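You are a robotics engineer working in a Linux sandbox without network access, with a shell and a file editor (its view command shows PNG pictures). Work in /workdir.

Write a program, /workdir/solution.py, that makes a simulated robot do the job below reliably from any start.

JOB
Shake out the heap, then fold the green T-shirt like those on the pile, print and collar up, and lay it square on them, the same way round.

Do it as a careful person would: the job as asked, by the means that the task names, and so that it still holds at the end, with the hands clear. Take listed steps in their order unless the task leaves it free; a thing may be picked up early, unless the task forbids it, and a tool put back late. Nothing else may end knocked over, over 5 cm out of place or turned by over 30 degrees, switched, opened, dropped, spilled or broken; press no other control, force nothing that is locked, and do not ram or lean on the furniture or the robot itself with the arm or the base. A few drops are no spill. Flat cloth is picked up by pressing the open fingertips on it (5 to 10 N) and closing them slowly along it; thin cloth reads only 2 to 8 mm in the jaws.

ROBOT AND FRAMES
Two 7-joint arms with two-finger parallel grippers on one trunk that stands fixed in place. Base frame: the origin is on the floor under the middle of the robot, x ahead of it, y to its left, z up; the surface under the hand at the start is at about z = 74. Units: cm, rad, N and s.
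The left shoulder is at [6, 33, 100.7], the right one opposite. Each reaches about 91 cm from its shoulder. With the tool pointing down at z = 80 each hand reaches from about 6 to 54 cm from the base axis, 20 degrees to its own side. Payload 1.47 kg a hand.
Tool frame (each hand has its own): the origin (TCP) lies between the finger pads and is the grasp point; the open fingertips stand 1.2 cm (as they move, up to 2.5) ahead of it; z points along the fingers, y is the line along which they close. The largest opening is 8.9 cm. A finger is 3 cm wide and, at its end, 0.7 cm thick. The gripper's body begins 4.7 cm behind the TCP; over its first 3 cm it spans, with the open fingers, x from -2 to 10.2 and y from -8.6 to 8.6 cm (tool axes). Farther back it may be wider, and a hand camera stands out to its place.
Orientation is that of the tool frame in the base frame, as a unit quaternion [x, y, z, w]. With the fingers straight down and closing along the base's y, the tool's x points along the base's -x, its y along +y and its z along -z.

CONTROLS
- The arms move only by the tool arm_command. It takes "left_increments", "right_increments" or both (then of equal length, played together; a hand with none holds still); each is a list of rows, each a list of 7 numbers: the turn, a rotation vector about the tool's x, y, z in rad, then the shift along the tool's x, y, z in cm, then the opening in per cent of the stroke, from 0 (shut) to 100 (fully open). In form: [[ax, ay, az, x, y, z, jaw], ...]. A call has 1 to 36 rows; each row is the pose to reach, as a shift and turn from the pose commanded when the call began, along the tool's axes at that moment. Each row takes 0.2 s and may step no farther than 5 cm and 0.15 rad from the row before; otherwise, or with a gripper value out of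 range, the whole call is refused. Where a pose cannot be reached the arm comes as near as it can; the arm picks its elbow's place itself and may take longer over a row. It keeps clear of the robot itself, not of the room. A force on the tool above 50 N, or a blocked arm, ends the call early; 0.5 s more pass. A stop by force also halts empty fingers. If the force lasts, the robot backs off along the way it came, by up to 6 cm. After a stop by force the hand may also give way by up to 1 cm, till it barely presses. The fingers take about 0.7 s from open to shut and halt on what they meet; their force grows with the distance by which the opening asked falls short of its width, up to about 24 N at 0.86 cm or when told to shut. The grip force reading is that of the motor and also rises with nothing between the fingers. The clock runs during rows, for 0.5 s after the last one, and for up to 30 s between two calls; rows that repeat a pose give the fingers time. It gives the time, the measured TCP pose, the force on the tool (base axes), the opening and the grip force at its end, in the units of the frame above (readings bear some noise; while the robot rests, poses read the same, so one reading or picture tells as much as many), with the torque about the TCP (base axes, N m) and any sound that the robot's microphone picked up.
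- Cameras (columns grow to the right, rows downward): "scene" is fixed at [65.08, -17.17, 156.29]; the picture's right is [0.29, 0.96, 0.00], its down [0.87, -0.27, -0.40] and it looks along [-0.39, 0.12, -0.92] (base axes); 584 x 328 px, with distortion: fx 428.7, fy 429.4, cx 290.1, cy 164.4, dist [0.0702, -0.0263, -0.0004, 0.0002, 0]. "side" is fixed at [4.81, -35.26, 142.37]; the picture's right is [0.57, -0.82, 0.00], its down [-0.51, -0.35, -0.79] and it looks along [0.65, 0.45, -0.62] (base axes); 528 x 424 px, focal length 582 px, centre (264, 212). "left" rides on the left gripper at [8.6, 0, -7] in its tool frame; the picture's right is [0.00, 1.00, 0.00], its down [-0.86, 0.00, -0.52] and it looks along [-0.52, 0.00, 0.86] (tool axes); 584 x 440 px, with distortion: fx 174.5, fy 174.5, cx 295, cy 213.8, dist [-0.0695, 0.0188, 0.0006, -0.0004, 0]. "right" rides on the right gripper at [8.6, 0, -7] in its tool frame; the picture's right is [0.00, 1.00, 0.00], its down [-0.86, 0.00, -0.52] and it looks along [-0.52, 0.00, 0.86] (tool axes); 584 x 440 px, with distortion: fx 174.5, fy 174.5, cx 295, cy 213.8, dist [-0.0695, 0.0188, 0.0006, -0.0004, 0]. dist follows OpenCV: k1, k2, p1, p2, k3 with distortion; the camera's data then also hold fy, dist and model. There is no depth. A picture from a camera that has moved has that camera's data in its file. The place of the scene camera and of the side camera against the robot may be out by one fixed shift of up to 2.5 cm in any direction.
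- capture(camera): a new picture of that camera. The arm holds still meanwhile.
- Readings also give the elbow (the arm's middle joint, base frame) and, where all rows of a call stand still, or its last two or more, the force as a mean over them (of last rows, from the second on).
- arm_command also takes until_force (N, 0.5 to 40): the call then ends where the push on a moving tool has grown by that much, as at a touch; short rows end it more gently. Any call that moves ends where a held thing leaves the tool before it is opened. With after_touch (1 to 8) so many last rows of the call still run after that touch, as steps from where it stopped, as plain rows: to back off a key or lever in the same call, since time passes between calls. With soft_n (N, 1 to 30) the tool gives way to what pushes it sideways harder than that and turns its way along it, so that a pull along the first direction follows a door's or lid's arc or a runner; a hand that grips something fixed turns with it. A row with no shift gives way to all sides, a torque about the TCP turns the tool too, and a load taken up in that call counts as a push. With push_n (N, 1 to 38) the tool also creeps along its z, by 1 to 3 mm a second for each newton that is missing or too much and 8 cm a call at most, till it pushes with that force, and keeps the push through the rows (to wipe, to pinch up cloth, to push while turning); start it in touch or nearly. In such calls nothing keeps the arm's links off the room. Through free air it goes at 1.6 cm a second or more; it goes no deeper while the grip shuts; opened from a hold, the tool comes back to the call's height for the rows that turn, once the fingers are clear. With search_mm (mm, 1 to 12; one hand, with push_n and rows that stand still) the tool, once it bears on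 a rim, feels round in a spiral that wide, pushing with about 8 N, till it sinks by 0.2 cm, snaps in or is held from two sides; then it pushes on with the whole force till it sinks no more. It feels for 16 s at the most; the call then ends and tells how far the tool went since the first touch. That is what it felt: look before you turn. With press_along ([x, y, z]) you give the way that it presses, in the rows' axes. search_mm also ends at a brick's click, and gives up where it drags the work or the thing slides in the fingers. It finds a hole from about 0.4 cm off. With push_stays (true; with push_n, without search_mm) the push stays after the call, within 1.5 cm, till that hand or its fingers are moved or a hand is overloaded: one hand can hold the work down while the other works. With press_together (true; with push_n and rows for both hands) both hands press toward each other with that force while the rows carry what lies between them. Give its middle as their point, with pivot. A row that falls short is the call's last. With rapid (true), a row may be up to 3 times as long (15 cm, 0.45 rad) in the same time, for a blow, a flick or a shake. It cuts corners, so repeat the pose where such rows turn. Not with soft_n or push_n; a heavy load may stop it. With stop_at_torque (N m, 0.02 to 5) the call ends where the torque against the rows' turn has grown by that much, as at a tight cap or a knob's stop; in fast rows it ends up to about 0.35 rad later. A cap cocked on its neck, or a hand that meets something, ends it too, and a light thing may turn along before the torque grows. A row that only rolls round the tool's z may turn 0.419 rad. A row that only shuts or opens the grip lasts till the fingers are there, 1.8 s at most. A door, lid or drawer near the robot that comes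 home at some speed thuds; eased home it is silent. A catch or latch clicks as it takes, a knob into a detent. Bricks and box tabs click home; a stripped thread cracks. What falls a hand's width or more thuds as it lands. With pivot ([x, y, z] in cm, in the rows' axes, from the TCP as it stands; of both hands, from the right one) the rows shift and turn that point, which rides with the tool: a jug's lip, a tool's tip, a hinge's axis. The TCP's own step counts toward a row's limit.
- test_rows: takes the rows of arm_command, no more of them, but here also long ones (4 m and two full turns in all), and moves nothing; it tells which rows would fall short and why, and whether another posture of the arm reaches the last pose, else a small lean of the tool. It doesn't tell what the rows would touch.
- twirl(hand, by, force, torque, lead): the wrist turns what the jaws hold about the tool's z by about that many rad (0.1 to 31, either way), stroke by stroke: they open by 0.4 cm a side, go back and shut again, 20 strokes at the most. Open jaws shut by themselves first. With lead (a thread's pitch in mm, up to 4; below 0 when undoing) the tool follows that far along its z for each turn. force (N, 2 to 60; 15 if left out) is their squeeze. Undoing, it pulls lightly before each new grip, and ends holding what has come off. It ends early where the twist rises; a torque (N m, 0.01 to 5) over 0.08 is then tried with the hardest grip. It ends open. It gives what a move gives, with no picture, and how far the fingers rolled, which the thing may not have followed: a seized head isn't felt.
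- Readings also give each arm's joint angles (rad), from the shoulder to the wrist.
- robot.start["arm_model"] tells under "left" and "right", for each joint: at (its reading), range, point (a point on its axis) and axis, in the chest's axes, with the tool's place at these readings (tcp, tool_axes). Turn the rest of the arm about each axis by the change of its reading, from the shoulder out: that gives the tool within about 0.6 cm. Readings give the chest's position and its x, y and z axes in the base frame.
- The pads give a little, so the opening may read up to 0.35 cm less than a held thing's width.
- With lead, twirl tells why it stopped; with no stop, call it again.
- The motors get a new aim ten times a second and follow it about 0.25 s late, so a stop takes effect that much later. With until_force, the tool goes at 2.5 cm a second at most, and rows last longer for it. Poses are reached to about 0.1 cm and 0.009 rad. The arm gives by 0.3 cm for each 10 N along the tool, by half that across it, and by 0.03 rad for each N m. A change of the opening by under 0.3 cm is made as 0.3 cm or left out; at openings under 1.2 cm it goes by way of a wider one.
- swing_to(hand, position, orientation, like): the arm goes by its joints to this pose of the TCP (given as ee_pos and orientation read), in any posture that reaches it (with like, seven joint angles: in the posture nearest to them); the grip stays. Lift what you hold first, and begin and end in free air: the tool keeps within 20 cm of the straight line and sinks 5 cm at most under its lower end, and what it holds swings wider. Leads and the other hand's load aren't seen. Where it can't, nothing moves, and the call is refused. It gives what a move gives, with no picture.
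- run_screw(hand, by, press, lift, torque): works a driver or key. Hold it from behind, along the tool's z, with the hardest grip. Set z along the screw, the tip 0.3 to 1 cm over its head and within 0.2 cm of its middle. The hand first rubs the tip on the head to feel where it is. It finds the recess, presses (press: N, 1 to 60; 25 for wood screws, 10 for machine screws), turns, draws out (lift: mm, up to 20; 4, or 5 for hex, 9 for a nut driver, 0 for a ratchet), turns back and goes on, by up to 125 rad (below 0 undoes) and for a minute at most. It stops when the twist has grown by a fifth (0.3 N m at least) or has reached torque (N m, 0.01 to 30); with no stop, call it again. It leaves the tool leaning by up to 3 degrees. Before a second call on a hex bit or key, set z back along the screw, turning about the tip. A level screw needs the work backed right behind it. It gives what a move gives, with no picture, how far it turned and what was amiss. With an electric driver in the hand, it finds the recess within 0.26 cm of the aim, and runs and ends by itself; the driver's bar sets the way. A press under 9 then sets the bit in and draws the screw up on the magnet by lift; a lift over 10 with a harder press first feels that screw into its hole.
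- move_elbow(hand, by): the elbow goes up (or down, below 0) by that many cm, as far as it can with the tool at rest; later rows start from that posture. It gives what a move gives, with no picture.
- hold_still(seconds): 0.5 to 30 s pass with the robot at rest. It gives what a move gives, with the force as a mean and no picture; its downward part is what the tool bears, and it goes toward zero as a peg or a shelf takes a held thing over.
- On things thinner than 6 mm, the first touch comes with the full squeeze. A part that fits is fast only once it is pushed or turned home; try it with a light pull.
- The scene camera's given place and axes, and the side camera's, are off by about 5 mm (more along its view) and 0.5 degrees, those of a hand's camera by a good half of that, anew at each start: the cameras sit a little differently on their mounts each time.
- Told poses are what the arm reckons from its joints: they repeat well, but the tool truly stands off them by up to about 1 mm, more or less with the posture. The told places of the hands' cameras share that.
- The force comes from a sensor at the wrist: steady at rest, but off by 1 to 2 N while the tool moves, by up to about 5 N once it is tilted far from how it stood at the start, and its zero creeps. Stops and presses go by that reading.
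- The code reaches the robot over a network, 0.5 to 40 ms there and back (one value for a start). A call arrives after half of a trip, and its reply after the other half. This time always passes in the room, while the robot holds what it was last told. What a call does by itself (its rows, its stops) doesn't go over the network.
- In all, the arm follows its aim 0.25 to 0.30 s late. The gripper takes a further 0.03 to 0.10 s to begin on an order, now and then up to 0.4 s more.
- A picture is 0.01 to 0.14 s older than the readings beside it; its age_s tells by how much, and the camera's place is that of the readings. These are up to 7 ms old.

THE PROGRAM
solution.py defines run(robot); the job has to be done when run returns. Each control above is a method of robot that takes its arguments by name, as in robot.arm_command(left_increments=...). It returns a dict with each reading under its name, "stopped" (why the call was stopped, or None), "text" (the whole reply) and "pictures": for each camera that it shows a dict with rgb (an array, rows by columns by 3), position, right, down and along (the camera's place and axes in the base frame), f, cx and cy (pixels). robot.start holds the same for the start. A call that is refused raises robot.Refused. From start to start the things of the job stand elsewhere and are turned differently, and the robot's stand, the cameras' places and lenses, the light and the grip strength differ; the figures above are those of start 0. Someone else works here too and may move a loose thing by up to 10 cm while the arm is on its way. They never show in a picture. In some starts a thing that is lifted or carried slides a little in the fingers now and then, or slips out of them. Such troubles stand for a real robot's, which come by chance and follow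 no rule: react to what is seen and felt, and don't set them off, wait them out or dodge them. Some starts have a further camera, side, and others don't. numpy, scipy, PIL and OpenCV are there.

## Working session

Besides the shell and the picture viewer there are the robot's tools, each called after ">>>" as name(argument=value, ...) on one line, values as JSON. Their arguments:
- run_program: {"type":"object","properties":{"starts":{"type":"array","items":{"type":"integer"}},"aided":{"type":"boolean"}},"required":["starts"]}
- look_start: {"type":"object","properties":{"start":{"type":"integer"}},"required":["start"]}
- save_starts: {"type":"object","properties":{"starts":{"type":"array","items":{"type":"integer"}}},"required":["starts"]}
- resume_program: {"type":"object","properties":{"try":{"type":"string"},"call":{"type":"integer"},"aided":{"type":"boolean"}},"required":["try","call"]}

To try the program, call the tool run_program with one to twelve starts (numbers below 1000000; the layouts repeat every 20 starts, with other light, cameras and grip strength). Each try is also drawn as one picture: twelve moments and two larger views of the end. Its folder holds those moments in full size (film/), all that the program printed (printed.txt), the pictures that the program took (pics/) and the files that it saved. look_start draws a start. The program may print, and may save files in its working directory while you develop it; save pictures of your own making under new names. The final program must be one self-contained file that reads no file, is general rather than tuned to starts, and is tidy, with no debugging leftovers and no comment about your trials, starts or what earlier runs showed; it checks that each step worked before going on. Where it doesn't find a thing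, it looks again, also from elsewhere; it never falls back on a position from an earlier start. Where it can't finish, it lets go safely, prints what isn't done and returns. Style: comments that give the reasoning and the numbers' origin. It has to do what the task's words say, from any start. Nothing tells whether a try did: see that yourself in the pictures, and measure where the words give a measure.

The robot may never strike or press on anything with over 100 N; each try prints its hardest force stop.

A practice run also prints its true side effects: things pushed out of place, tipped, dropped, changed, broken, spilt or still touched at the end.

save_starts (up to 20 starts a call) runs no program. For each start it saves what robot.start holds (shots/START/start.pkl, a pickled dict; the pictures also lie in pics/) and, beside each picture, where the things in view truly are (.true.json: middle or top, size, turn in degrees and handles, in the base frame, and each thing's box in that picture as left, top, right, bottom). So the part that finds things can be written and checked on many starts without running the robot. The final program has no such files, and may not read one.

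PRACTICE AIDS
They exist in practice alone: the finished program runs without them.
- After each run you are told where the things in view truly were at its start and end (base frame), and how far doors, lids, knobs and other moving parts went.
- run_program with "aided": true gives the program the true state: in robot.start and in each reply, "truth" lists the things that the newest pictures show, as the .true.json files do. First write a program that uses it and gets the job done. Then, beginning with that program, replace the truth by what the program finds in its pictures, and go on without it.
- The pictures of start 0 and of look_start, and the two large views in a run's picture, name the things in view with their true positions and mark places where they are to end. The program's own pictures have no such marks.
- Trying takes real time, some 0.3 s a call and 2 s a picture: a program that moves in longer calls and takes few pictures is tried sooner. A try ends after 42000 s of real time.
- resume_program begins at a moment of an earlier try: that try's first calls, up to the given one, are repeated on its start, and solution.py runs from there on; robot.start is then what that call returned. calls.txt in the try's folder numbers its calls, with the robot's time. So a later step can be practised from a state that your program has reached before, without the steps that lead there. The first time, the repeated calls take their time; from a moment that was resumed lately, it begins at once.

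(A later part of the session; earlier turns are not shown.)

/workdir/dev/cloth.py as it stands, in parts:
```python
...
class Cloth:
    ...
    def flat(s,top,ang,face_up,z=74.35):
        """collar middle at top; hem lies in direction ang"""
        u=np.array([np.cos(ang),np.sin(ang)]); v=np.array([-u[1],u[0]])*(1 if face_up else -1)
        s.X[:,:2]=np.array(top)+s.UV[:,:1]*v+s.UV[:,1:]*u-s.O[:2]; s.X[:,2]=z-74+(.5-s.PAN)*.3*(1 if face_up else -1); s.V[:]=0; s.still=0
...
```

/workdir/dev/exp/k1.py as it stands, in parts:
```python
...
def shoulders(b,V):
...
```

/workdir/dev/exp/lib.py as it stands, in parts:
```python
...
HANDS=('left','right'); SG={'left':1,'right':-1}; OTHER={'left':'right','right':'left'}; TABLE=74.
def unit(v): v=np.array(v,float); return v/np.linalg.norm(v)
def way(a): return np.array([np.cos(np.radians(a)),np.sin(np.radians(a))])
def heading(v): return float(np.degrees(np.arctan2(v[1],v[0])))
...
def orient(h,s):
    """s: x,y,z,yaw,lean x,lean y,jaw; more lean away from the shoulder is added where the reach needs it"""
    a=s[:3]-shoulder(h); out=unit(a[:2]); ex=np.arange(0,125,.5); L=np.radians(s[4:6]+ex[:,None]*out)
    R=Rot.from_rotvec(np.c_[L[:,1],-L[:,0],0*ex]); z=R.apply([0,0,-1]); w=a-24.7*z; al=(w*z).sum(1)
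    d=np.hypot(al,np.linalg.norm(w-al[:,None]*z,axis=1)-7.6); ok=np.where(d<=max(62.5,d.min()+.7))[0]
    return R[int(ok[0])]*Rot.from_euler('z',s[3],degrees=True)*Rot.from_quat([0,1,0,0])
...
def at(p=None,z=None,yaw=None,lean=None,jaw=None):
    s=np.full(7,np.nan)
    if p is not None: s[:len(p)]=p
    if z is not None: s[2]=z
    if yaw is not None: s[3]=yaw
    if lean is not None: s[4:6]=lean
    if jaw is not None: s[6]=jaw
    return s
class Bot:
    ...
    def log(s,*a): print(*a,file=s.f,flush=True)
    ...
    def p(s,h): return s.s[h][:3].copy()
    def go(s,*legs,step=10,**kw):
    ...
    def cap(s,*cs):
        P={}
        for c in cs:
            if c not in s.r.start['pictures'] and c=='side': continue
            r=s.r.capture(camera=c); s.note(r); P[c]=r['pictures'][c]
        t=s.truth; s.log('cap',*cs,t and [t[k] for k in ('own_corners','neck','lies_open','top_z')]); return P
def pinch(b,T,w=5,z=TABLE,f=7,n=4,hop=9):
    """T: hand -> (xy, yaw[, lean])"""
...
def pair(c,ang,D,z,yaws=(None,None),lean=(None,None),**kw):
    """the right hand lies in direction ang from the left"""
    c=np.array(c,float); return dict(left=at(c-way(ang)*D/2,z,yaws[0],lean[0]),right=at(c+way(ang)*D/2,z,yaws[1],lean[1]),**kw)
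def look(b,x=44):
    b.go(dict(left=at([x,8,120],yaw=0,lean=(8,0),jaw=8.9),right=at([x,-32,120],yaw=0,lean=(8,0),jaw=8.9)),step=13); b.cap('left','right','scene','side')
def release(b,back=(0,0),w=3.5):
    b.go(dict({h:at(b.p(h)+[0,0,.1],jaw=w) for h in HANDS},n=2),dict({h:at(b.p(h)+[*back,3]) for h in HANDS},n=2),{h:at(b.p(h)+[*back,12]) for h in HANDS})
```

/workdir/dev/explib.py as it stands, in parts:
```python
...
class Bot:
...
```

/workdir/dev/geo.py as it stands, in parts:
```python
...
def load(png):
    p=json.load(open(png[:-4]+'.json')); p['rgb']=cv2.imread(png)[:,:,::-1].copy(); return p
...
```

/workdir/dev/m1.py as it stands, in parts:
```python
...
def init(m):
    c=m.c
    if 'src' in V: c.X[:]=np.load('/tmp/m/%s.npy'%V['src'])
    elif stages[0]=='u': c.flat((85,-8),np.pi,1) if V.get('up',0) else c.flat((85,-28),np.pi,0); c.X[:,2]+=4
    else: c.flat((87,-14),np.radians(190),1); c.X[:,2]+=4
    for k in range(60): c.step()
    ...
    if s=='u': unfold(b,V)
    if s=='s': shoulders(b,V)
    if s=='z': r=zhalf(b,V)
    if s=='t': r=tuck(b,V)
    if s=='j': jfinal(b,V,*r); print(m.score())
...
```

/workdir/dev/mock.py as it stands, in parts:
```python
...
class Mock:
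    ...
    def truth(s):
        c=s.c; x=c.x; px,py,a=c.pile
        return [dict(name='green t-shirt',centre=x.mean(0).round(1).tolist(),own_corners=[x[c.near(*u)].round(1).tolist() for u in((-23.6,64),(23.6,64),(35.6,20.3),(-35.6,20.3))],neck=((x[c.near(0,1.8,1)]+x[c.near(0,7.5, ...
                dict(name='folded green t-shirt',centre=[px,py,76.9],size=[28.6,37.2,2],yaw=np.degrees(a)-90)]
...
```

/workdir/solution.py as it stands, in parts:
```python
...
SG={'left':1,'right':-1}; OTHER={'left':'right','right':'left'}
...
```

```bash
cd /workdir/dev; cat > exp/j1.py <<'EOF'
def C(b): return np.array(b.truth['own_corners'])
def near(y,ref): return (y-ref+90)%180-90+ref
def unfold(b,V):
    c=C(b); d=unit(np.array(b.truth['centre'][:2])-c[2,:2])
    b.go(dict(right=at([32,-32,112])))
    pinch(b,{'left':(c[2,:2]+1.5*d,near(heading(d)-90,55))},w=5,z=TABLE+.5,hop=14)
    az=48; top=np.array([52,14,163.]); yr=az-360*V['flipyaw']
    b.go(dict(left=at(z=100)),dict(left=at(top,yaw=0,lean=(0,0)),right=at([*(top[:2]-way(az)*24),99],yaw=yr,lean=way(az)*V['pitch'],jaw=8.9),ease=True),dict(left=at(),n=3),step=13)
    b.cap('right','scene','side')
    for k in range(3):
        c=C(b); t=c[np.argmin(c[:,2])]; b.log('hang',np.linalg.norm(t-top),np.argmin(c[:,2])); zt=orient('right',b.s['right']).apply([0,0,1])
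        b.go(dict(right=at(t+[0,0,1.2]-zt*11,jaw=8.9))); b.cap('right')
        c=C(b); t=c[np.argmin(c[:,2])]; L=np.linalg.norm(t-top)
        b.go(dict(right=at(t+[0,0,V['above']+k*.7]+zt*.3),n=3)); b.cap('right','side'); b.go(dict(right=at(b.p('right')+[0,0,.1],jaw=0),n=4)); b.cap('right')
        if b.last['right_grip_width']>1.5: b.go(dict(right=at(jaw=0)))
        if b.last['right_grip_width']>.1: break
    D=L-V['slack']; y0=-42+D/2
    b.go(dict(right=at([44,-9,104],lean=way(az)*55),left=at([46,26,146])),pair((38,y0),-90,D,120,(0,0),((0,0),(0,0))),dict(left=at(),n=2)); b.cap('left','right','scene','side')
    b.go(pair((48,y0),-90,D,112),pair((76,y0),-90,D,80),step=7)
    b.go(dict(right=at(b.p('right')+[0,0,.1],jaw=4),n=2),dict(right=at(z=92)),dict(right=at([42,-28,118],yaw=0,lean=(8,0),jaw=8.9))); b.cap('right','scene','side')
def sleeves(b,V):
    c=C(b); d=unit(np.array(b.truth['centre'][:2])-c[3,:2])
    pinch(b,{'right':(c[3,:2]+1.8*d,near(heading(d)-90,-80))},w=5); D=V['Ds']; y0=-15
    b.go(dict(right=at(z=90),left=at(z=92)),pair((36,y0),-90,D,130,(60,-60),((0,0),(0,0)),ease=True),dict(left=at(),n=2)); b.cap('scene','side','right')
    b.go(pair((44,y0),-90,D,121),pair((80,y0),-90,D,80),step=8); release(b); look(b,42)
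def hem(b,V):
    c=C(b)[:2,:2]; c=c[np.argsort(-c[:,1])]; a=heading(c[1]-c[0]); v=way(a); u=way(a+90); i=V['hin0']; tw=V['tw']; yaws=lambda a:(a+180-tw,a+tw); b.log('hem',c,np.linalg.norm(c[1]-c[0]))
    pinch(b,dict(left=(c[0]+v*i+u*i,yaws(a)[0]),right=(c[1]-v*i+u*i,yaws(a)[1])),w=5)
    D=47.2-2*i+V['taut']; hold=lambda x,z,ln=0,y=-12,**k:pair((x,y),-90,D,z,yaws(-90),((ln,0),(ln,0)),**k)
    b.go(hold(48,104),hold(44,144,ease=True),step=12); b.cap('scene','side')
    if V['shake']: b.go(*[hold(44,z,step=15) for z in (154,154,141,141,154,154,141,141)],hold(44,142,n=2)); b.cap('scene','side')
    b.go(hold(V['x0'],141,ease=True),hold(V['x0'],141,n=2),hold(V['x0']+6,132),hold(83,81),hold(V['x1'],78),step=8)
    b.cap('scene'); release(b); look(b,44); b.go(dict(left=at([62,8,118]),right=at([62,-32,118]))); b.cap('left','right')
def frame(b):
    c=C(b)[:,:2]; n=np.array(b.truth['neck'][:2]); u=unit((c[0]+c[1])/2-n); v=np.array([-u[1],u[0]])
    return n-u*3.5,u,v,v@(c[1]-c[0])>0
def tuck(b,V):
    top,u,v,up=frame(b); Lt=V['Lt']; m=top+u*Lt; D=2*V['lat3']; a=heading(u)-90; yaws=lambda a:(a+180,a); H=V['H']; b.log('tuck',top,u,up)
    pinch(b,dict(left=(m-way(a)*D/2,yaws(a)[0]),right=(m+way(a)*D/2,yaws(a)[1])),w=V['w3'])
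    hold=lambda s,z,**kw:pair(m-u*s,a,D+V['taut3'],TABLE+z,yaws(a),((0,0),(0,0)),**kw)
    b.go(hold(H*.25,H*.55),hold(V['back'],H),hold(V['back']-2,H+1),step=5); b.cap('scene','side','left')
    b.go(hold(V['back']-H+10,9),hold(-V['pull'],3),step=5); b.cap('scene','side','left')
    release(b,u*1,3); look(b,46); return heading(-u)%360,
def jfinal(b,V,th):
    c=C(b)[:,:2]; n=np.array(b.truth['neck'][:2]); e=way(th); r=way(th-90); top=n+e*3.5; h=(top-(c[0]+c[1])/2)@e; L=(64+h)/2-.6; W=V['W']
    v1=max(h+V['hin'],6); v2=L-V['fin']; D=v2-v1; b.log('j',top,h,L,D)
    yaws=lambda a:(a,a-180); li=V['li']
    pinch(b,dict(left=(top+r*W/2-e*v1,yaws(th)[0],-e*li),right=(top+r*W/2-e*v2,yaws(th)[1],e*li)),w=V['w4'])
    P=b.pile; pc=np.array(P['centre'][:2]); B=P['yaw']+90; eB=way(B); nrm=way(B+90); Z=77.3; off=L/2-(v1+v2)/2; edge=pc-nrm*W/2+eB*off; mid=top+r*W/2-e*(v1+v2)/2; D+=V['taut4']
    def hold(s,z,ll,lr,**k):
        t=np.radians([ll,lr]); c=[edge+nrm*(s-2.5*np.sin(x))+eB*g*D/2 for x,g in zip(t,(1,-1))]
        return dict({h:at(c[i],Z+z+2.5*np.cos(t[i]),yaws(B)[i],nrm*(ll,lr)[i]-eB*li*SG[h]) for i,h in enumerate(HANDS)},**k)
    air=lambda c,a,z,**k:pair(c,a-180,D,z,yaws(a),(-way(a)*li,way(a)*li),**k); H=V['H4']; q=mid-r*14; g=edge-nrm*10
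    b.go(air(mid-r*2,th,84),air(q,th,126),step=9); b.cap('scene','side')
    b.go(*[air(q+(g-q)*t,th+(B-th)*t,126+6*min(1,3*t)) for t in np.linspace(0,1,11)[1:]],hold(V['s4']-6,H+4,0,35,ease=True),hold(V['s4']-6,H+4,0,35,n=3),step=9); b.cap('scene','side','left','right')
    b.go(hold(V['s4'],H,0,45),hold(W+V['over4'],V['h4'],0,V['rollm']),step=5); b.cap('left','right','scene','side')
    b.go(hold(W-3,V['h4']-7,0,V['rollm']),hold(3,4,V['roll4']*.5,V['roll4']),hold(V['end4'],1.5,V['roll4'],V['roll4']),step=4); b.cap('left','right','scene','side')
    release(b,-nrm*3*V['roll4']/45,2.5); look(b); b.go(dict(left=at([*(pc-[8,0]),108]))); b.cap('left')
BASE=dict(pitch=75,above=1.2,slack=3,flipyaw=0,Ds=56,hin0=2,tw=15,taut=-.5,shake=1,x0=26,x1=85.5,Lt=35.5,lat3=21,w3=5,taut3=0,H=31,back=20,pull=8,
 W=27.6,hin=1.2,fin=2.5,li=8,w4=5,taut4=0,H4=48,s4=4,over4=0,h4=26,rollm=60,roll4=30,end4=0)
EOF
python3 - <<'EOF'
s=open('/workdir/dev/m1.py').read()
s=s.replace("""    elif stages[0]=='u': c.flat((85,-8),np.pi,1) if V.get('up',0) else c.flat((85,-28),np.pi,0); c.X[:,2]+=4
    else: c.flat((87,-14),np.radians(190),1); c.X[:,2]+=4""","""    elif stages[0]=='u': c.flat((85,-28),np.pi,0); c.X[:,2]+=4
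    elif stages[0]=='h': c.flat((94,-16),np.pi,0); c.X[:,2]+=4
    else: c.flat((24,-12),0,1); c.X[:,2]+=4""")
s=s.replace("    if s=='s': shoulders(b,V)\n    if s=='z': r=zhalf(b,V)\n","    if s=='s': sleeves(b,V)\n    if s=='h': hem(b,V)\n")
open('/workdir/dev/m1.py','w').write(s)
EOF
python3 m1.py a 5 ush "show=(3,6,7,8,9,12,13,16,19,20,22,24,25,26)" > /tmp/a.log 2>&1 & python3 m1.py b 2 htj "show=(2,4,6,10,11,15,16,17,18,19)" > /tmp/b.log 2>&1; wait; cat /tmp/a.log /tmp/b.log; python3 -c "
import cv2,numpy as np
cv2.imwrite('/workdir/view/t.jpg',cv2.resize(np.vstack([cv2.imread('/workdir/view/%s.jpg'%k) for k in 'ab']),None,fx=.8,fy=.8,interpolation=cv2.INTER_AREA))"
```

```text
   !! t1.0 near right j5/j7 limit -0.1
   grip (3.6, 'left', 'table', 10, [33.4, 20.9], 4.4)
   !! t8.1 near right j5/j7 limit -0.9
   !! t9.1 near right j5/j7 limit -0.1
   !! t10.3 near right j5/j7 limit -0.1
   grip (10.8, 'right', 'air', 9, [-22.8, 62.3], 4.7)
   !! t11.7 near right j5/j7 limit -0.1
   !! t12.9 right out of reach by 4.4 cm 0.17 rad at [ 38. -42. 120.] q [-0.3  0.2  0.   1.2 -3.1 -1.7 -0.3]
   !! t14.2 near right j5/j7 limit -0.1
   !! t14.2 right out of reach by 2.1 cm 0.08 rad at [ 43. -42. 116.] q [-0.2  0.3  0.   1.1 -3.1 -1.7 -0.2]
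   !! t16.6 near right j5/j7 limit -0.1
   !! t16.6 near right table -11.9
   !! t16.6 right out of reach by 49.3 cm 0.96 rad at [ 76. -42.  80.] q [-0.1  2.   0.   0.4 -3.1 -1.7 -0.1]
   !! t19.0 near right j5/j7 limit -0.1
   !! t19.0 near right table -16.2
   !! t21.0 near right j5/j7 limit -0.1
   grip (21.6, 'right', 'table', 13, [-32.9, 20.8], 4.4)
   !! t23.0 near right j5/j7 limit -0.1
   !! t24.2 right out of reach by 1.2 cm 0.05 rad at [ 40. -39. 117.] q [-0.2  0.1  0.   1.3 -3.1 -1.7  0.8]
   !! t26.1 near right j5/j7 limit -0.1
   !! t26.1 right out of reach by 19.9 cm 0.35 rad at [ 40. -43. 126.] q [-0.3  0.7  0.   0.4 -3.1 -1.7  0.8]
   !! t28.5 near right j5/j7 limit -0.1
   !! t28.5 near right table -6.6
   !! t28.5 right out of reach by 51.8 cm 1.12 rad at [ 80. -43.  80.] q [-0.1  2.   0.   0.4 -3.1 -1.7  0.9]
   !! t30.1 near right j5/j7 limit -0.1
   !! t30.1 near right table -15.2
   !! t30.1 right out of reach by 30.7 cm 0.49 rad at [ 72. -41.  98.] q [-0.1  1.4  0.   0.5 -3.1 -1.6  0.7]
   !! t31.7 near right j5/j7 limit -0.1
   !! t33.7 near right j5/j7 limit -0.1
   grip (34.3, 'left', 'table', 15, [21.5, 61.9], 4.4)
   grip (34.3, 'right', 'table', 15, [-21.5, 61.9], 4.4)
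   !! t35.8 near right j5/j7 limit -0.1
   !! t36.6 right out of reach by 3.2 cm 0.12 rad at [ 47. -33. 115.] q [-0.   0.4  0.   0.9 -3.1 -1.7  1.3]
   !! t38.2 near right j5/j7 limit -0.1
   !! t38.2 right out of reach by 34.0 cm 0.38 rad at [ 44. -33. 149.] q [-0.   0.7  0.   0.4 -3.1 -1.7  1.3]
   !! t41.6 near right j5/j7 limit -0.1
   !! t41.6 right out of reach by 33.9 cm 0.10 rad at [ 39. -33. 142.] q [-0.   0.7  0.   0.4 -3.1 -1.7  1.3]
   !! t45.8 near right j5/j7 limit -0.1
   !! t45.8 near right table -13.7
   !! t45.8 right out of reach by 47.1 cm 1.19 rad at [ 86. -33.  78.] q [-0.   1.8  0.   0.4 -3.1 -1.7  1.3]
   !! t47.4 near right j5/j7 limit -0.1
   !! t47.4 near right table -14.1
   !! t47.4 right out of reach by 38.4 cm 0.75 rad at [ 79. -33.  95.] q [-0.   1.6  0.   0.4 -3.1 -1.7  1.1]
   !! t49.3 near right j5/j7 limit -0.1
   !! t49.3 right out of reach by 4.7 cm 0.21 rad at [ 53. -32. 119.] q [ 0.   0.6  0.   0.5 -3.1 -1.7  0. ]
   !! t50.3 near right j5/j7 limit -0.1
sim 50 real 146 cross 15
   grip (2.6, 'left', 'table', 15, [21.5, 61.9], 4.4)
   grip (2.6, 'right', 'table', 16, [-21.4, 62.0], 4.4)
   !! t17.5 near right j5/j7 limit -0.1
   !! t18.6 near right j5/j7 limit -0.1
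   grip (21.4, 'left', 'table', 18, [20.4, 35.2], 5.5)
   grip (21.4, 'right', 'table', 13, [-20.8, 35.3], 5.5)
   !! t30.7 near right j5/j7 limit -0.1
   !! t33.7 near arms -1.4
   grip (34.3, 'left', 'table', 48, [14.3, 39.0], 51.1)
   grip (34.3, 'right', 'table', 16, [13.0, 37.1], 5.6)
   !! t35.7 near arms -0.5
   !! t37.5 near arms -0.6
   !! t41.2 near arms 1.0
   !! t43.6 near left j5/j7 limit -0.4
   !! t46.4 near left j5/j7 limit -0.3
   !! t46.4 near arms 1.0
   !! t48.0 near arms 1.0
   !! t50.6 near arms -1.0
   !! t50.6 near right j5/j7 limit -0.1
u -17.5..18.0 v -18.8..12.2 neck (15.0 -0.3) z 74.7..83.5 cross 160
sim 52 real 122 cross 160
```

View /workdir/view/t.jpg

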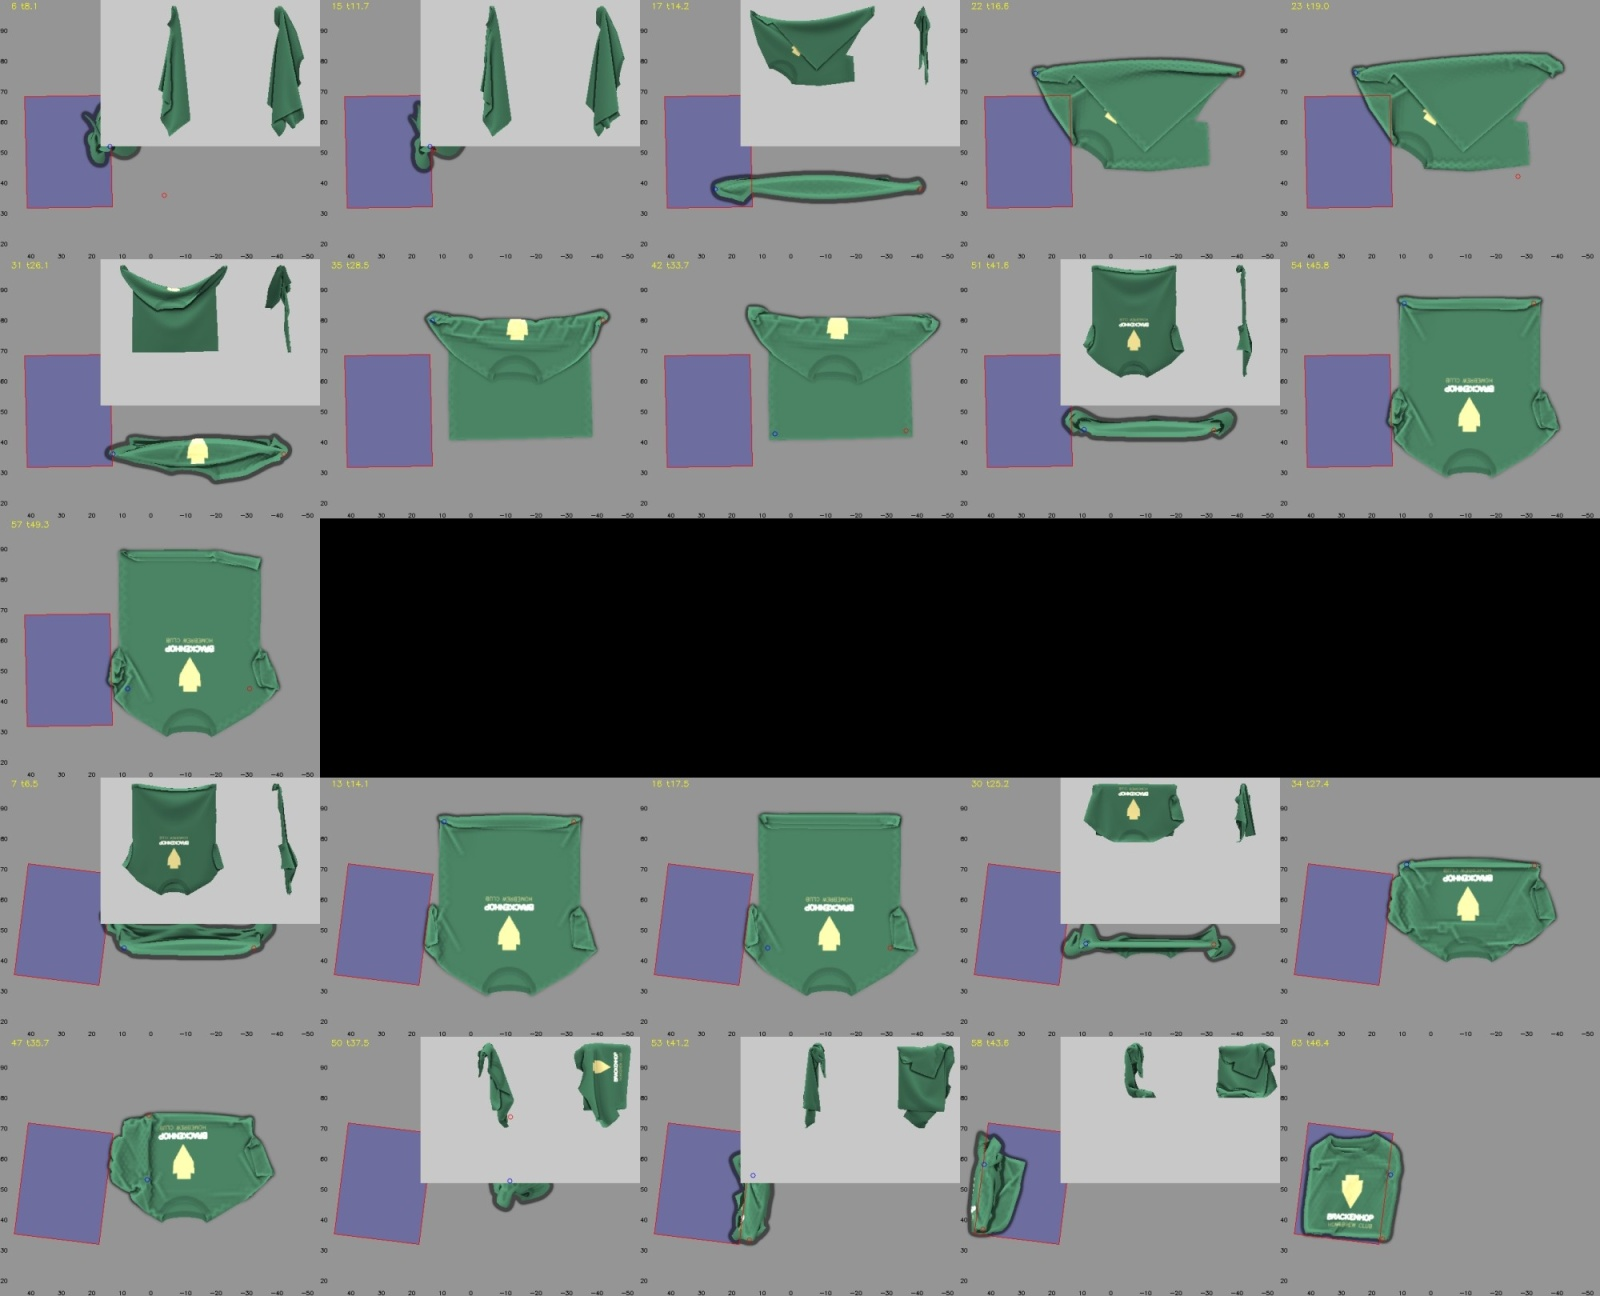

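```bash
cd /tmp/m/a; head -24 log.txt | cut -c1-140; sed -n 1,12p /dev/null; grep -h "q\[" /workdir/runs/004_start0/log.txt 2>/dev/null | head -5; ls /workdir/runs/004_start0
```

```text
go 2  real 0 t 1.0 dt 1.0  
     r [32.0, -32.0, 112.0] F[0, 0, 0] w8.86 q[0.0, -0.7, 0.0, 2.2, 0.0, 1.6, -3.1]
go 7  real 0 t 3.0 dt 2.0  
     l [63.9, 6.0, 77.8] F[0, 0, 0] w4.99 q[0.4, 0.8, 0.0, 1.4, -0.0, 0.9, -3.0]
cap left [[[21.8, -51.4, 72.5], [21.8, -4.6, 72.1], [64.4, 7.4, 74.1], [63.5, -62.8, 74.3]], [81.8, -28.3, 74.1], 0, 76.85957479476929]
go 7 ['push_n'] real 4 t 5.1 dt 2.0  
     l [63.9, 6.0, 76.6] OFF 1.1 F[0, 0, 0] w0.24 q[0.4, 0.8, 0.0, 1.4, -0.0, 0.9, -3.0]
cap left [[[21.7, -51.0, 73.0], [21.9, -4.7, 71.9], [64.0, 6.3, 75.3], [63.8, -62.1, 74.6]], [81.5, -27.2, 74.1], 0, 76.97452235221863]
go 12  real 10 t 8.1 dt 3.0  
     l [52.0, 14.0, 163.0] F[0, 0, 0] w0.24 q[0.4, -0.1, 0.0, 1.0, -0.0, 0.8, -2.8] 
     r [35.9, -3.8, 99.0] F[0, 0, 0] w8.88 q[0.6, -0.1, 0.0, 3.1, -0.2, -1.1, -3.1]
cap right scene side [[[53.0, 16.6, 92.9], [62.7, 22.6, 118.6], [53.3, 13.8, 162.7], [60.4, 14.2, 97.1]], [62.9, 16.0, 129.4], 0, 164.534980
hang 70.1553276665429 0
go 2  real 3 t 9.1 dt 1.0  
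     r [45.9, 8.7, 97.0] F[0, 0, 0] w8.88 q[0.8, 0.3, 0.0, 2.5, -0.1, -1.0, -3.1]
cap right [[[50.8, 12.2, 92.8], [62.2, 19.1, 118.0], [53.3, 13.8, 162.7], [56.0, 9.7, 97.1]], [61.9, 16.3, 128.9], 0, 164.53759002685547]
go 3  real 4 t 10.3 dt 1.2  
     r [51.0, 12.4, 93.9] F[0, 0, 0] w8.88 q[0.8, 0.6, 0.0, 2.3, -0.1, -1.0, -3.1]
cap right side [[[50.7, 13.1, 92.8], [61.8, 19.7, 118.0], [53.3, 13.8, 162.7], [56.0, 10.1, 97.1]], [61.8, 16.4, 128.9], 0, 164.537460327148
go 4  real 5 t 11.7 dt 1.4  
     r [51.0, 12.4, 94.0] F[0, 0, 0] w0.34 q[0.8, 0.6, 0.0, 2.3, -0.1, -1.0, -3.1]
cap right [[[51.5, 13.6, 92.8], [61.8, 20.4, 118.1], [53.3, 13.8, 162.7], [56.1, 10.3, 97.1]], [61.9, 16.8, 129.0], 0, 164.53746032714844]
go 9  real 8 t 14.2 dt 2.4  
     l [38.0, 25.2, 120.0] F[0, 0, 0] w0.24 q[0.2, -0.4, 0.0, 1.8, 0.0, 1.8, -2.9] 
     right [39.95, -36.04, 78.02] F[0.3, 0.3, 0.3] w8.88 g0.1 q[1.388, -0.391, -1.588, 2.669, -0.742, 0.595, -1.122]
     right [40.0, -35.97, 75.26] F[-0.1, 0.3, 0.3] w8.88 g0.0 q[1.644, -0.387, -1.874, 2.658, -0.827, 0.508, -1.063]
     right [40.02, -36.07, 77.97] F[-0.2, 0.2, 0.1] w6.99 g0.1 q[1.395, -0.384, -1.595, 2.669, -0.735, 0.59, -1.129]
     right [40.14, -36.03, 76.1] F[-1.2, 0.3, 6.9] w6.16 g3.0 q[1.581, -0.374, -1.798, 2.66, -0.78, 0.527, -1.094]
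     right [39.9, -35.96, 77.82] F[0.1, 0.7, -0.2] w4.97 g0.1 q[1.414, -0.38, -1.609, 2.667, -0.724, 0.593, -1.133]
calls.txt
film
film.png
log.txt
pics
printed.txt
solution.py
```

```bash
cd /workdir; python3 - <<'EOF'
import pickle
print({n:int(round(pickle.load(open('shots/%d/start.pkl'%n,'rb'))['left_ee_pos'][0]*100)) for n in range(20)})
print({n:'side' in pickle.load(open('shots/%d/start.pkl'%n,'rb'))['pictures'] for n in range(20)})
for n in range(20):
    s=pickle.load(open('shots/%d/start.pkl'%n,'rb')); print(n,s['left_ee_pos'],s['right_ee_pos'],s['left_orientation'],s['left_joint angles'][2],s['right_joint angles'][2],s['chest position'])
EOF
cat > /tmp/kin.py <<'EOF'
class Dry(Bot):
    def cap(s,*c): s.log('cap',*c)
    def go(s,*legs,**kw):
        if 'push_n' in kw: return
        for l in legs:
            for h in HANDS:
                if h in l and l[h][2]<87: l[h][2]=87
        r=Bot.go(s,*legs,**kw); s.last['right_grip_width']=.5; s.last['left_grip_width']=.5; return r
def run(robot):
    b=Dry(robot); V=dict(BASE); k=LANE[int(round(robot.start['left_ee_pos'][0]*100))]; V.update(VAR[k]); b.log(k,VAR[k]); T=lambda c,n=(0,0,0),m=(55,-10,75):dict(own_corners=c,neck=n,centre=m)
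    b.truth=T([[52,13,95],[55,15,120],[[62,5,99],[45,-15,99]][k%2],[55,15,100]],m=(53,-5,0)); unfold(b,V)
    b.truth=T([[0,0,0]]*3+[[44,-28,74]],m=(65,-10,0)); sleeves(b,V)
    b.truth=T([[41,-38,74],[41,9,74],[0,0,0],[0,0,0]]); hem(b,V)
    b.truth=T([[88,-35.6,74],[88,11.6,74],[0,0,0],[0,0,0]],n=(28,-12,74)); r=tuck(b,V)
    b.truth=T([[40,-35.6,74],[40,11.6,74],[0,0,0],[0,0,0]],n=(36,-12,74)); jfinal(b,V,*r)
VAR=[dict(li=8),dict(li=0),dict(li=15),dict(li=8,pitch=60),dict(li=8,rollm=45),dict(li=8,flipyaw=0,pitch=85)]
EOF
```

```text
{0: 3772, 1: 4377, 2: 3796, 3: 3780, 4: 3839, 5: 3756, 6: 3692, 7: 3748, 8: 4297, 9: 4559, 10: 3777, 11: 3693, 12: 4377, 13: 4502, 14: 4540, 15: 4570, 16: 3741, 17: 4198, 18: 3721, 19: 3776}
{0: True, 1: True, 2: True, 3: True, 4: True, 5: True, 6: True, 7: True, 8: True, 9: True, 10: True, 11: True, 12: True, 13: True, 14: True, 15: True, 16: True, 17: True, 18: True, 19: True}
0 [37.72, 10.55, 107.68] [42.55, -27.94, 106.16] [0.0, 1.0, 0.0, -0.001] -0.236 -0.916 [-0.02, 0.0, 100.69]
1 [43.77, 15.03, 106.2] [40.23, -22.95, 107.74] [0.0, 1.0, 0.0, 0.0] -0.23 -0.761 [0.0, 0.0, 100.69]
2 [37.96, 9.48, 109.19] [36.65, -13.81, 110.6] [-0.001, 1.0, 0.001, -0.001] -0.201 -0.346 [-0.0, -0.01, 100.71]
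3 [37.8, 10.02, 112.03] [41.49, -20.57, 103.19] [0.001, 1.0, -0.001, 0.0] -0.208 -0.833 [0.01, 0.01, 100.71]
4 [38.39, 7.79, 107.22] [42.23, -28.16, 102.95] [-0.001, 1.0, 0.0, 0.0] -0.03 -0.944 [-0.0, 0.01, 100.68]
5 [37.56, 11.34, 106.92] [42.97, -17.2, 106.42] [-0.001, 1.0, 0.0, 0.001] -0.253 -0.859 [0.0, 0.02, 100.71]
6 [36.92, 13.06, 111.96] [51.57, -33.6, 103.74] [0.0, 1.0, 0.0, 0.0] -0.367 1.894 [-0.0, 0.0, 100.71]
7 [37.48, 11.29, 111.88] [41.87, -19.74, 106.47] [-0.001, 1.0, 0.0, 0.0] -0.239 -0.819 [0.0, -0.0, 100.71]
8 [42.97, 17.19, 102.95] [36.32, -14.62, 108.42] [0.0, 1.0, 0.0, 0.0] -0.25 -0.377 [-0.01, -0.02, 100.71]
9 [45.59, 8.06, 103.23] [40.71, -22.05, 103.52] [-0.001, 1.0, 0.0, 0.0] 0.073 -0.815 [-0.0, -0.0, 100.69]
10 [37.77, 10.25, 110.54] [40.83, -21.89, 107.21] [0.0, 1.0, 0.0, 0.0] -0.216 -0.777 [-0.0, 0.02, 100.69]
11 [36.93, 13.02, 110.8] [41.09, -21.36, 103.42] [0.0, 1.0, 0.0, 0.0] -0.284 -0.826 [0.0, -0.01, 100.67]
12 [43.77, 14.96, 102.59] [39.84, -23.57, 108.88] [0.0, 1.0, 0.0, 0.0] -0.23 -0.744 [0.01, -0.01, 100.69]
13 [45.02, 10.71, 105.17] [34.35, -18.92, 110.92] [0.0, 1.0, 0.0, -0.001] 0.038 -0.433 [-0.0, -0.01, 100.71]
14 [45.4, 8.98, 103.16] [41.72, -26.64, 107.37] [0.001, 1.0, 0.0, 0.003] 0.047 -0.883 [-0.01, -0.01, 100.7]
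15 [45.7, 7.48, 102.61] [34.95, -17.57, 109.85] [0.0, 1.0, 0.0, 0.0] 0.063 -0.428 [-0.01, 0.01, 100.69]
16 [37.41, 11.49, 109.35] [46.14, -31.81, 104.72] [-0.001, 1.0, 0.0, -0.001] -0.079 -0.894 [0.0, -0.01, 100.71]
17 [41.98, 19.5, 104.07] [42.71, -17.89, 103.38] [0.0, 1.0, 0.0, 0.0] -0.271 -0.859 [-0.01, 0.01, 100.71]
18 [37.21, 12.08, 109.05] [40.87, -21.67, 109.25] [0.0, 1.0, 0.001, 0.0] -0.267 -0.768 [0.01, 0.01, 100.69]
19 [37.76, 10.29, 112.06] [40.34, -22.65, 104.11] [0.001, 1.0, 0.001, -0.001] -0.211 -0.796 [0.0, -0.02, 100.69]
```

```bash
cd /workdir; cat dev/exp/lib.py dev/exp/j1.py /tmp/kin.py > solution.py; echo "LANE={3772:0,3796:1,3780:2,3692:3,3748:4,3741:5}" >> solution.py; python3 -c "import solution"
```

```text
(no output)
```

>>> run_program(starts=[0,2,3,6,7,16], aided=true)

```text
start 0: the program ran to its end; ended at 89 s after 34 calls; force stops 0; side effects: none; picture: runs/006_start0/film.png
truly, at the start (base frame, cm): green t-shirt middle [54.6, -7.7, 78.4], its own corners (two of the hem, then the upper outer ends) [[64.0, -6.9, 74.4], [53.6, -9.6, 74.2], [62.7, 4.8, 75.2], [61.5, -13.7, 74.1]], the middle of its top edge [43.7, -4.6, 74.5], 12% lying open; folded green t-shirt middle [51.6, 26.1, 76.9], turned -82.0 degrees; folded green t-shirt middle [53.0, 27.5, 74.9], turned -84.0 degrees; green capped bottle middle [32.0, -56.6, 82.8], turned -90.0 degrees; tasting glass middle [42.5, -56.6, 78.3], turned -90.0 degrees
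truly, at the end (base frame, cm): green t-shirt middle [54.6, -7.7, 78.4], its own corners (two of the hem, then the upper outer ends) [[64.0, -6.9, 74.4], [53.6, -9.6, 74.2], [62.7, 4.8, 75.2], [61.5, -13.7, 74.1]], the middle of its top edge [43.7, -4.6, 74.5], 12% lying open; folded green t-shirt middle [51.6, 26.1, 76.9], turned -82.0 degrees; folded green t-shirt middle [53.0, 27.5, 74.9], turned -84.0 degrees

start 2: the program crashed; ended at 36 s after 21 calls; force stops 0; side effects: none; picture: runs/006_start2/film.png
truly, at the start (base frame, cm): green t-shirt middle [53.0, -3.2, 78.4], its own corners (two of the hem, then the upper outer ends) [[43.6, -4.0, 74.4], [54.0, -1.4, 74.2], [45.0, -15.8, 75.2], [46.1, 2.7, 74.1]], the middle of its top edge [63.9, -6.4, 74.5], 12% lying open; folded green t-shirt middle [51.8, 29.1, 76.9], turned -97.0 degrees; folded green t-shirt middle [53.4, 28.9, 74.9], turned -99.0 degrees
truly, at the end (base frame, cm): green t-shirt middle [53.0, -3.2, 78.4], its own corners (two of the hem, then the upper outer ends) [[43.6, -4.0, 74.4], [54.0, -1.4, 74.2], [45.0, -15.8, 75.2], [46.1, 2.7, 74.1]], the middle of its top edge [63.9, -6.4, 74.5], 12% lying open; green capped bottle middle [32.0, -56.6, 82.8], turned -90.0 degrees; tasting glass middle [42.5, -56.6, 78.3], turned -90.0 degrees
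Traceback (most recent call last):
  File "solution.py", line 169, in run
    b.truth=T([[41,-38,74],[41,9,74],[0,0,0],[0,0,0]]); hem(b,V)
                                                        ~~~^^^^^
  File "solution.py", line 129, in hem
    b.cap('scene'); release(b); look(b,44); b.go(dict(left=at([62,8,118]),right=at([62,-32,118]))); b.cap('left','right')
                                            ~~~~^^^^^^^^^^^^^^^^^^^^^^^^^^^^^^^^^^^^^^^^^^^^^^^^^^
  File "solution.py", line 164, in go
    r=Bot.go(s,*legs,**kw); s.last['right_grip_width']=.5; s.last['left_grip_width']=.5; return r
  File "solution.py", line 65, in go
    t0=time.time(); tb=s.last['t']; L=s.last=s.r.arm_command(**rows,**kw); off={h:np.linalg.norm(s.pose(h)[0]-s.s[h][:3]) for h in hs}
                                             ~~~~~~~~~~~~~~~^^^^^^^^^^^^^
Refused: row 1 steps farther than a row can; nothing moved

start 3: the program ran to its end; ended at 90 s after 34 calls; force stops 0; side effects: none; picture: runs/006_start3/film.png
truly, at the start (base frame, cm): green t-shirt middle [53.0, -3.2, 78.4], its own corners (two of the hem, then the upper outer ends) [[43.6, -4.0, 74.4], [54.0, -1.4, 74.2], [45.0, -15.8, 75.2], [46.1, 2.7, 74.1]], the middle of its top edge [63.9, -6.4, 74.5], 12% lying open; folded green t-shirt middle [53.6, 26.8, 76.9], turned -101.0 degrees; green capped bottle middle [32.0, -56.6, 82.8], turned -90.0 degrees; folded green t-shirt middle [55.1, 27.0, 74.9], turned -103.0 degrees; tasting glass middle [42.5, -56.6, 78.3], turned -90.0 degrees
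truly, at the end (base frame, cm): green t-shirt middle [53.0, -3.2, 78.3], its own corners (two of the hem, then the upper outer ends) [[43.6, -4.0, 74.4], [54.0, -1.4, 74.2], [45.0, -15.8, 75.2], [46.1, 2.7, 74.1]], the middle of its top edge [63.9, -6.4, 74.5], 12% lying open; folded green t-shirt middle [53.6, 26.8, 76.9], turned -101.0 degrees; folded green t-shirt middle [55.1, 27.0, 74.9], turned -103.0 degrees

start 6: the program ran to its end; ended at 90 s after 34 calls; force stops 0; side effects: none; picture: runs/006_start6/film.png
truly, at the start (base frame, cm): green t-shirt middle [54.6, -7.7, 78.4], its own corners (two of the hem, then the upper outer ends) [[64.0, -6.9, 74.4], [53.6, -9.6, 74.2], [62.7, 4.8, 75.2], [61.5, -13.7, 74.1]], the middle of its top edge [43.7, -4.6, 74.5], 12% lying open; tasting glass middle [42.5, -56.6, 78.3], turned -90.0 degrees; green capped bottle middle [32.0, -56.6, 82.8], turned -90.0 degrees; folded green t-shirt middle [47.9, 25.8, 76.9], turned -85.0 degrees; folded green t-shirt middle [49.4, 26.8, 74.9], turned -88.0 degrees; tasting glass middle [42.5, -65.0, 78.3], turned -90.0 degrees; tasting tray middle [44.5, -65.0, 75.1], turned -90.0 degrees; yellow capped bottle middle [32.0, -65.0, 82.8], turned -90.0 degrees
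truly, at the end (base frame, cm): green t-shirt middle [54.6, -7.7, 78.3], its own corners (two of the hem, then the upper outer ends) [[64.0, -6.9, 74.4], [53.6, -9.6, 74.2], [62.6, 4.9, 75.2], [61.5, -13.7, 74.1]], the middle of its top edge [43.7, -4.6, 74.5], 12% lying open; folded green t-shirt middle [47.9, 25.8, 76.9], turned -85.0 degrees; folded green t-shirt middle [49.4, 26.8, 74.9], turned -88.0 degrees

start 7: the program crashed; ended at 76 s after 30 calls; force stops 0; side effects: none; picture: runs/006_start7/film.png
truly, at the start (base frame, cm): green t-shirt middle [53.0, -3.2, 78.4], its own corners (two of the hem, then the upper outer ends) [[43.6, -4.0, 74.4], [54.0, -1.4, 74.2], [45.0, -15.8, 75.2], [46.1, 2.7, 74.1]], the middle of its top edge [63.9, -6.4, 74.5], 12% lying open; folded green t-shirt middle [50.3, 31.0, 76.9], turned -91.0 degrees; folded green t-shirt middle [52.0, 31.2, 74.9], turned -94.0 degrees
truly, at the end (base frame, cm): green t-shirt middle [53.0, -3.2, 78.3], its own corners (two of the hem, then the upper outer ends) [[43.6, -4.0, 74.4], [54.0, -1.4, 74.2], [45.0, -15.8, 75.2], [46.1, 2.7, 74.1]], the middle of its top edge [63.9, -6.4, 74.5], 12% lying open
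Traceback (most recent call last):
  File "solution.py", line 171, in run
    b.truth=T([[40,-35.6,74],[40,11.6,74],[0,0,0],[0,0,0]],n=(36,-12,74)); jfinal(b,V,*r)
                                                                           ~~~~~~^^^^^^^^
  File "solution.py", line 152, in jfinal
    b.go(hold(V['s4'],H,0,45),hold(W+V['over4'],V['h4'],0,V['rollm']),step=5); b.cap('left','right','scene','side')
    ~~~~^^^^^^^^^^^^^^^^^^^^^^^^^^^^^^^^^^^^^^^^^^^^^^^^^^^^^^^^^^^^^^^^^^^^^
  File "solution.py", line 164, in go
    r=Bot.go(s,*legs,**kw); s.last['right_grip_width']=.5; s.last['left_grip_width']=.5; return r
  File "solution.py", line 65, in go
    t0=time.time(); tb=s.last['t']; L=s.last=s.r.arm_command(**rows,**kw); off={h:np.linalg.norm(s.pose(h)[0]-s.s[h][:3]) for h in hs}
                                             ~~~~~~~~~~~~~~~^^^^^^^^^^^^^
Refused: row 1 steps farther than a row can; nothing moved

start 16: the program crashed; ended at 79 s after 32 calls; force stops 0; side effects: none; picture: runs/006_start16/film.png
truly, at the start (base frame, cm): green t-shirt middle [54.6, -7.7, 78.4], its own corners (two of the hem, then the upper outer ends) [[64.0, -6.9, 74.4], [53.6, -9.6, 74.2], [62.7, 4.8, 75.2], [61.5, -13.7, 74.1]], the middle of its top edge [43.7, -4.6, 74.5], 12% lying open; tasting glass middle [42.5, -56.6, 78.3], turned -90.0 degrees; green capped bottle middle [32.0, -56.6, 82.8], turned -90.0 degrees; folded green t-shirt middle [55.5, 24.8, 76.9], turned -78.0 degrees; folded green t-shirt middle [56.8, 26.1, 74.9], turned -81.0 degrees; tasting glass middle [42.5, -65.0, 78.3], turned -90.0 degrees; yellow capped bottle middle [32.0, -65.0, 82.8], turned -90.0 degrees; tasting tray middle [44.5, -65.0, 75.1], turned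 -90.0 degrees
truly, at the end (base frame, cm): green t-shirt middle [54.6, -7.7, 78.3], its own corners (two of the hem, then the upper outer ends) [[64.0, -6.9, 74.4], [53.6, -9.6, 74.2], [62.6, 4.9, 75.2], [61.5, -13.7, 74.1]], the middle of its top edge [43.7, -4.6, 74.5], 12% lying open; folded green t-shirt middle [55.5, 24.8, 76.9], turned -78.0 degrees; folded green t-shirt middle [56.8, 26.1, 74.9], turned -81.0 degrees
Traceback (most recent call last):
  File "solution.py", line 171, in run
    b.truth=T([[40,-35.6,74],[40,11.6,74],[0,0,0],[0,0,0]],n=(36,-12,74)); jfinal(b,V,*r)
                                                                           ~~~~~~^^^^^^^^
  File "solution.py", line 154, in jfinal
    release(b,-nrm*3*V['roll4']/45,2.5); look(b); b.go(dict(left=at([*(pc-[8,0]),108]))); b.cap('left')
    ~~~~~~~^^^^^^^^^^^^^^^^^^^^^^^^^^^^
  File "solution.py", line 96, in release
    b.go(dict({h:at(b.p(h)+[0,0,.1],jaw=w) for h in HANDS},n=2),dict({h:at(b.p(h)+[*back,3]) for h in HANDS},n=2),{h:at(b.p(h)+[*back,12]) for h in HANDS})
    ~~~~^^^^^^^^^^^^^^^^^^^^^^^^^^^^^^^^^^^^^^^^^^^^^^^^^^^^^^^^^^^^^^^^^^^^^^^^^^^^^^^^^^^^^^^^^^^^^^^^^^^^^^^^^^^^^^^^^^^^^^^^^^^^^^^^^^^^^^^^^^^^^^^^^^^
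  File "solution.py", line 164, in go
    r=Bot.go(s,*legs,**kw); s.last['right_grip_width']=.5; s.last['left_grip_width']=.5; return r
  File "solution.py", line 65, in go
    t0=time.time(); tb=s.last['t']; L=s.last=s.r.arm_command(**rows,**kw); off={h:np.linalg.norm(s.pose(h)[0]-s.s[h][:3]) for h in hs}
                                             ~~~~~~~~~~~~~~~^^^^^^^^^^^^^
Refused: row 1 steps farther than a row can; nothing moved
```

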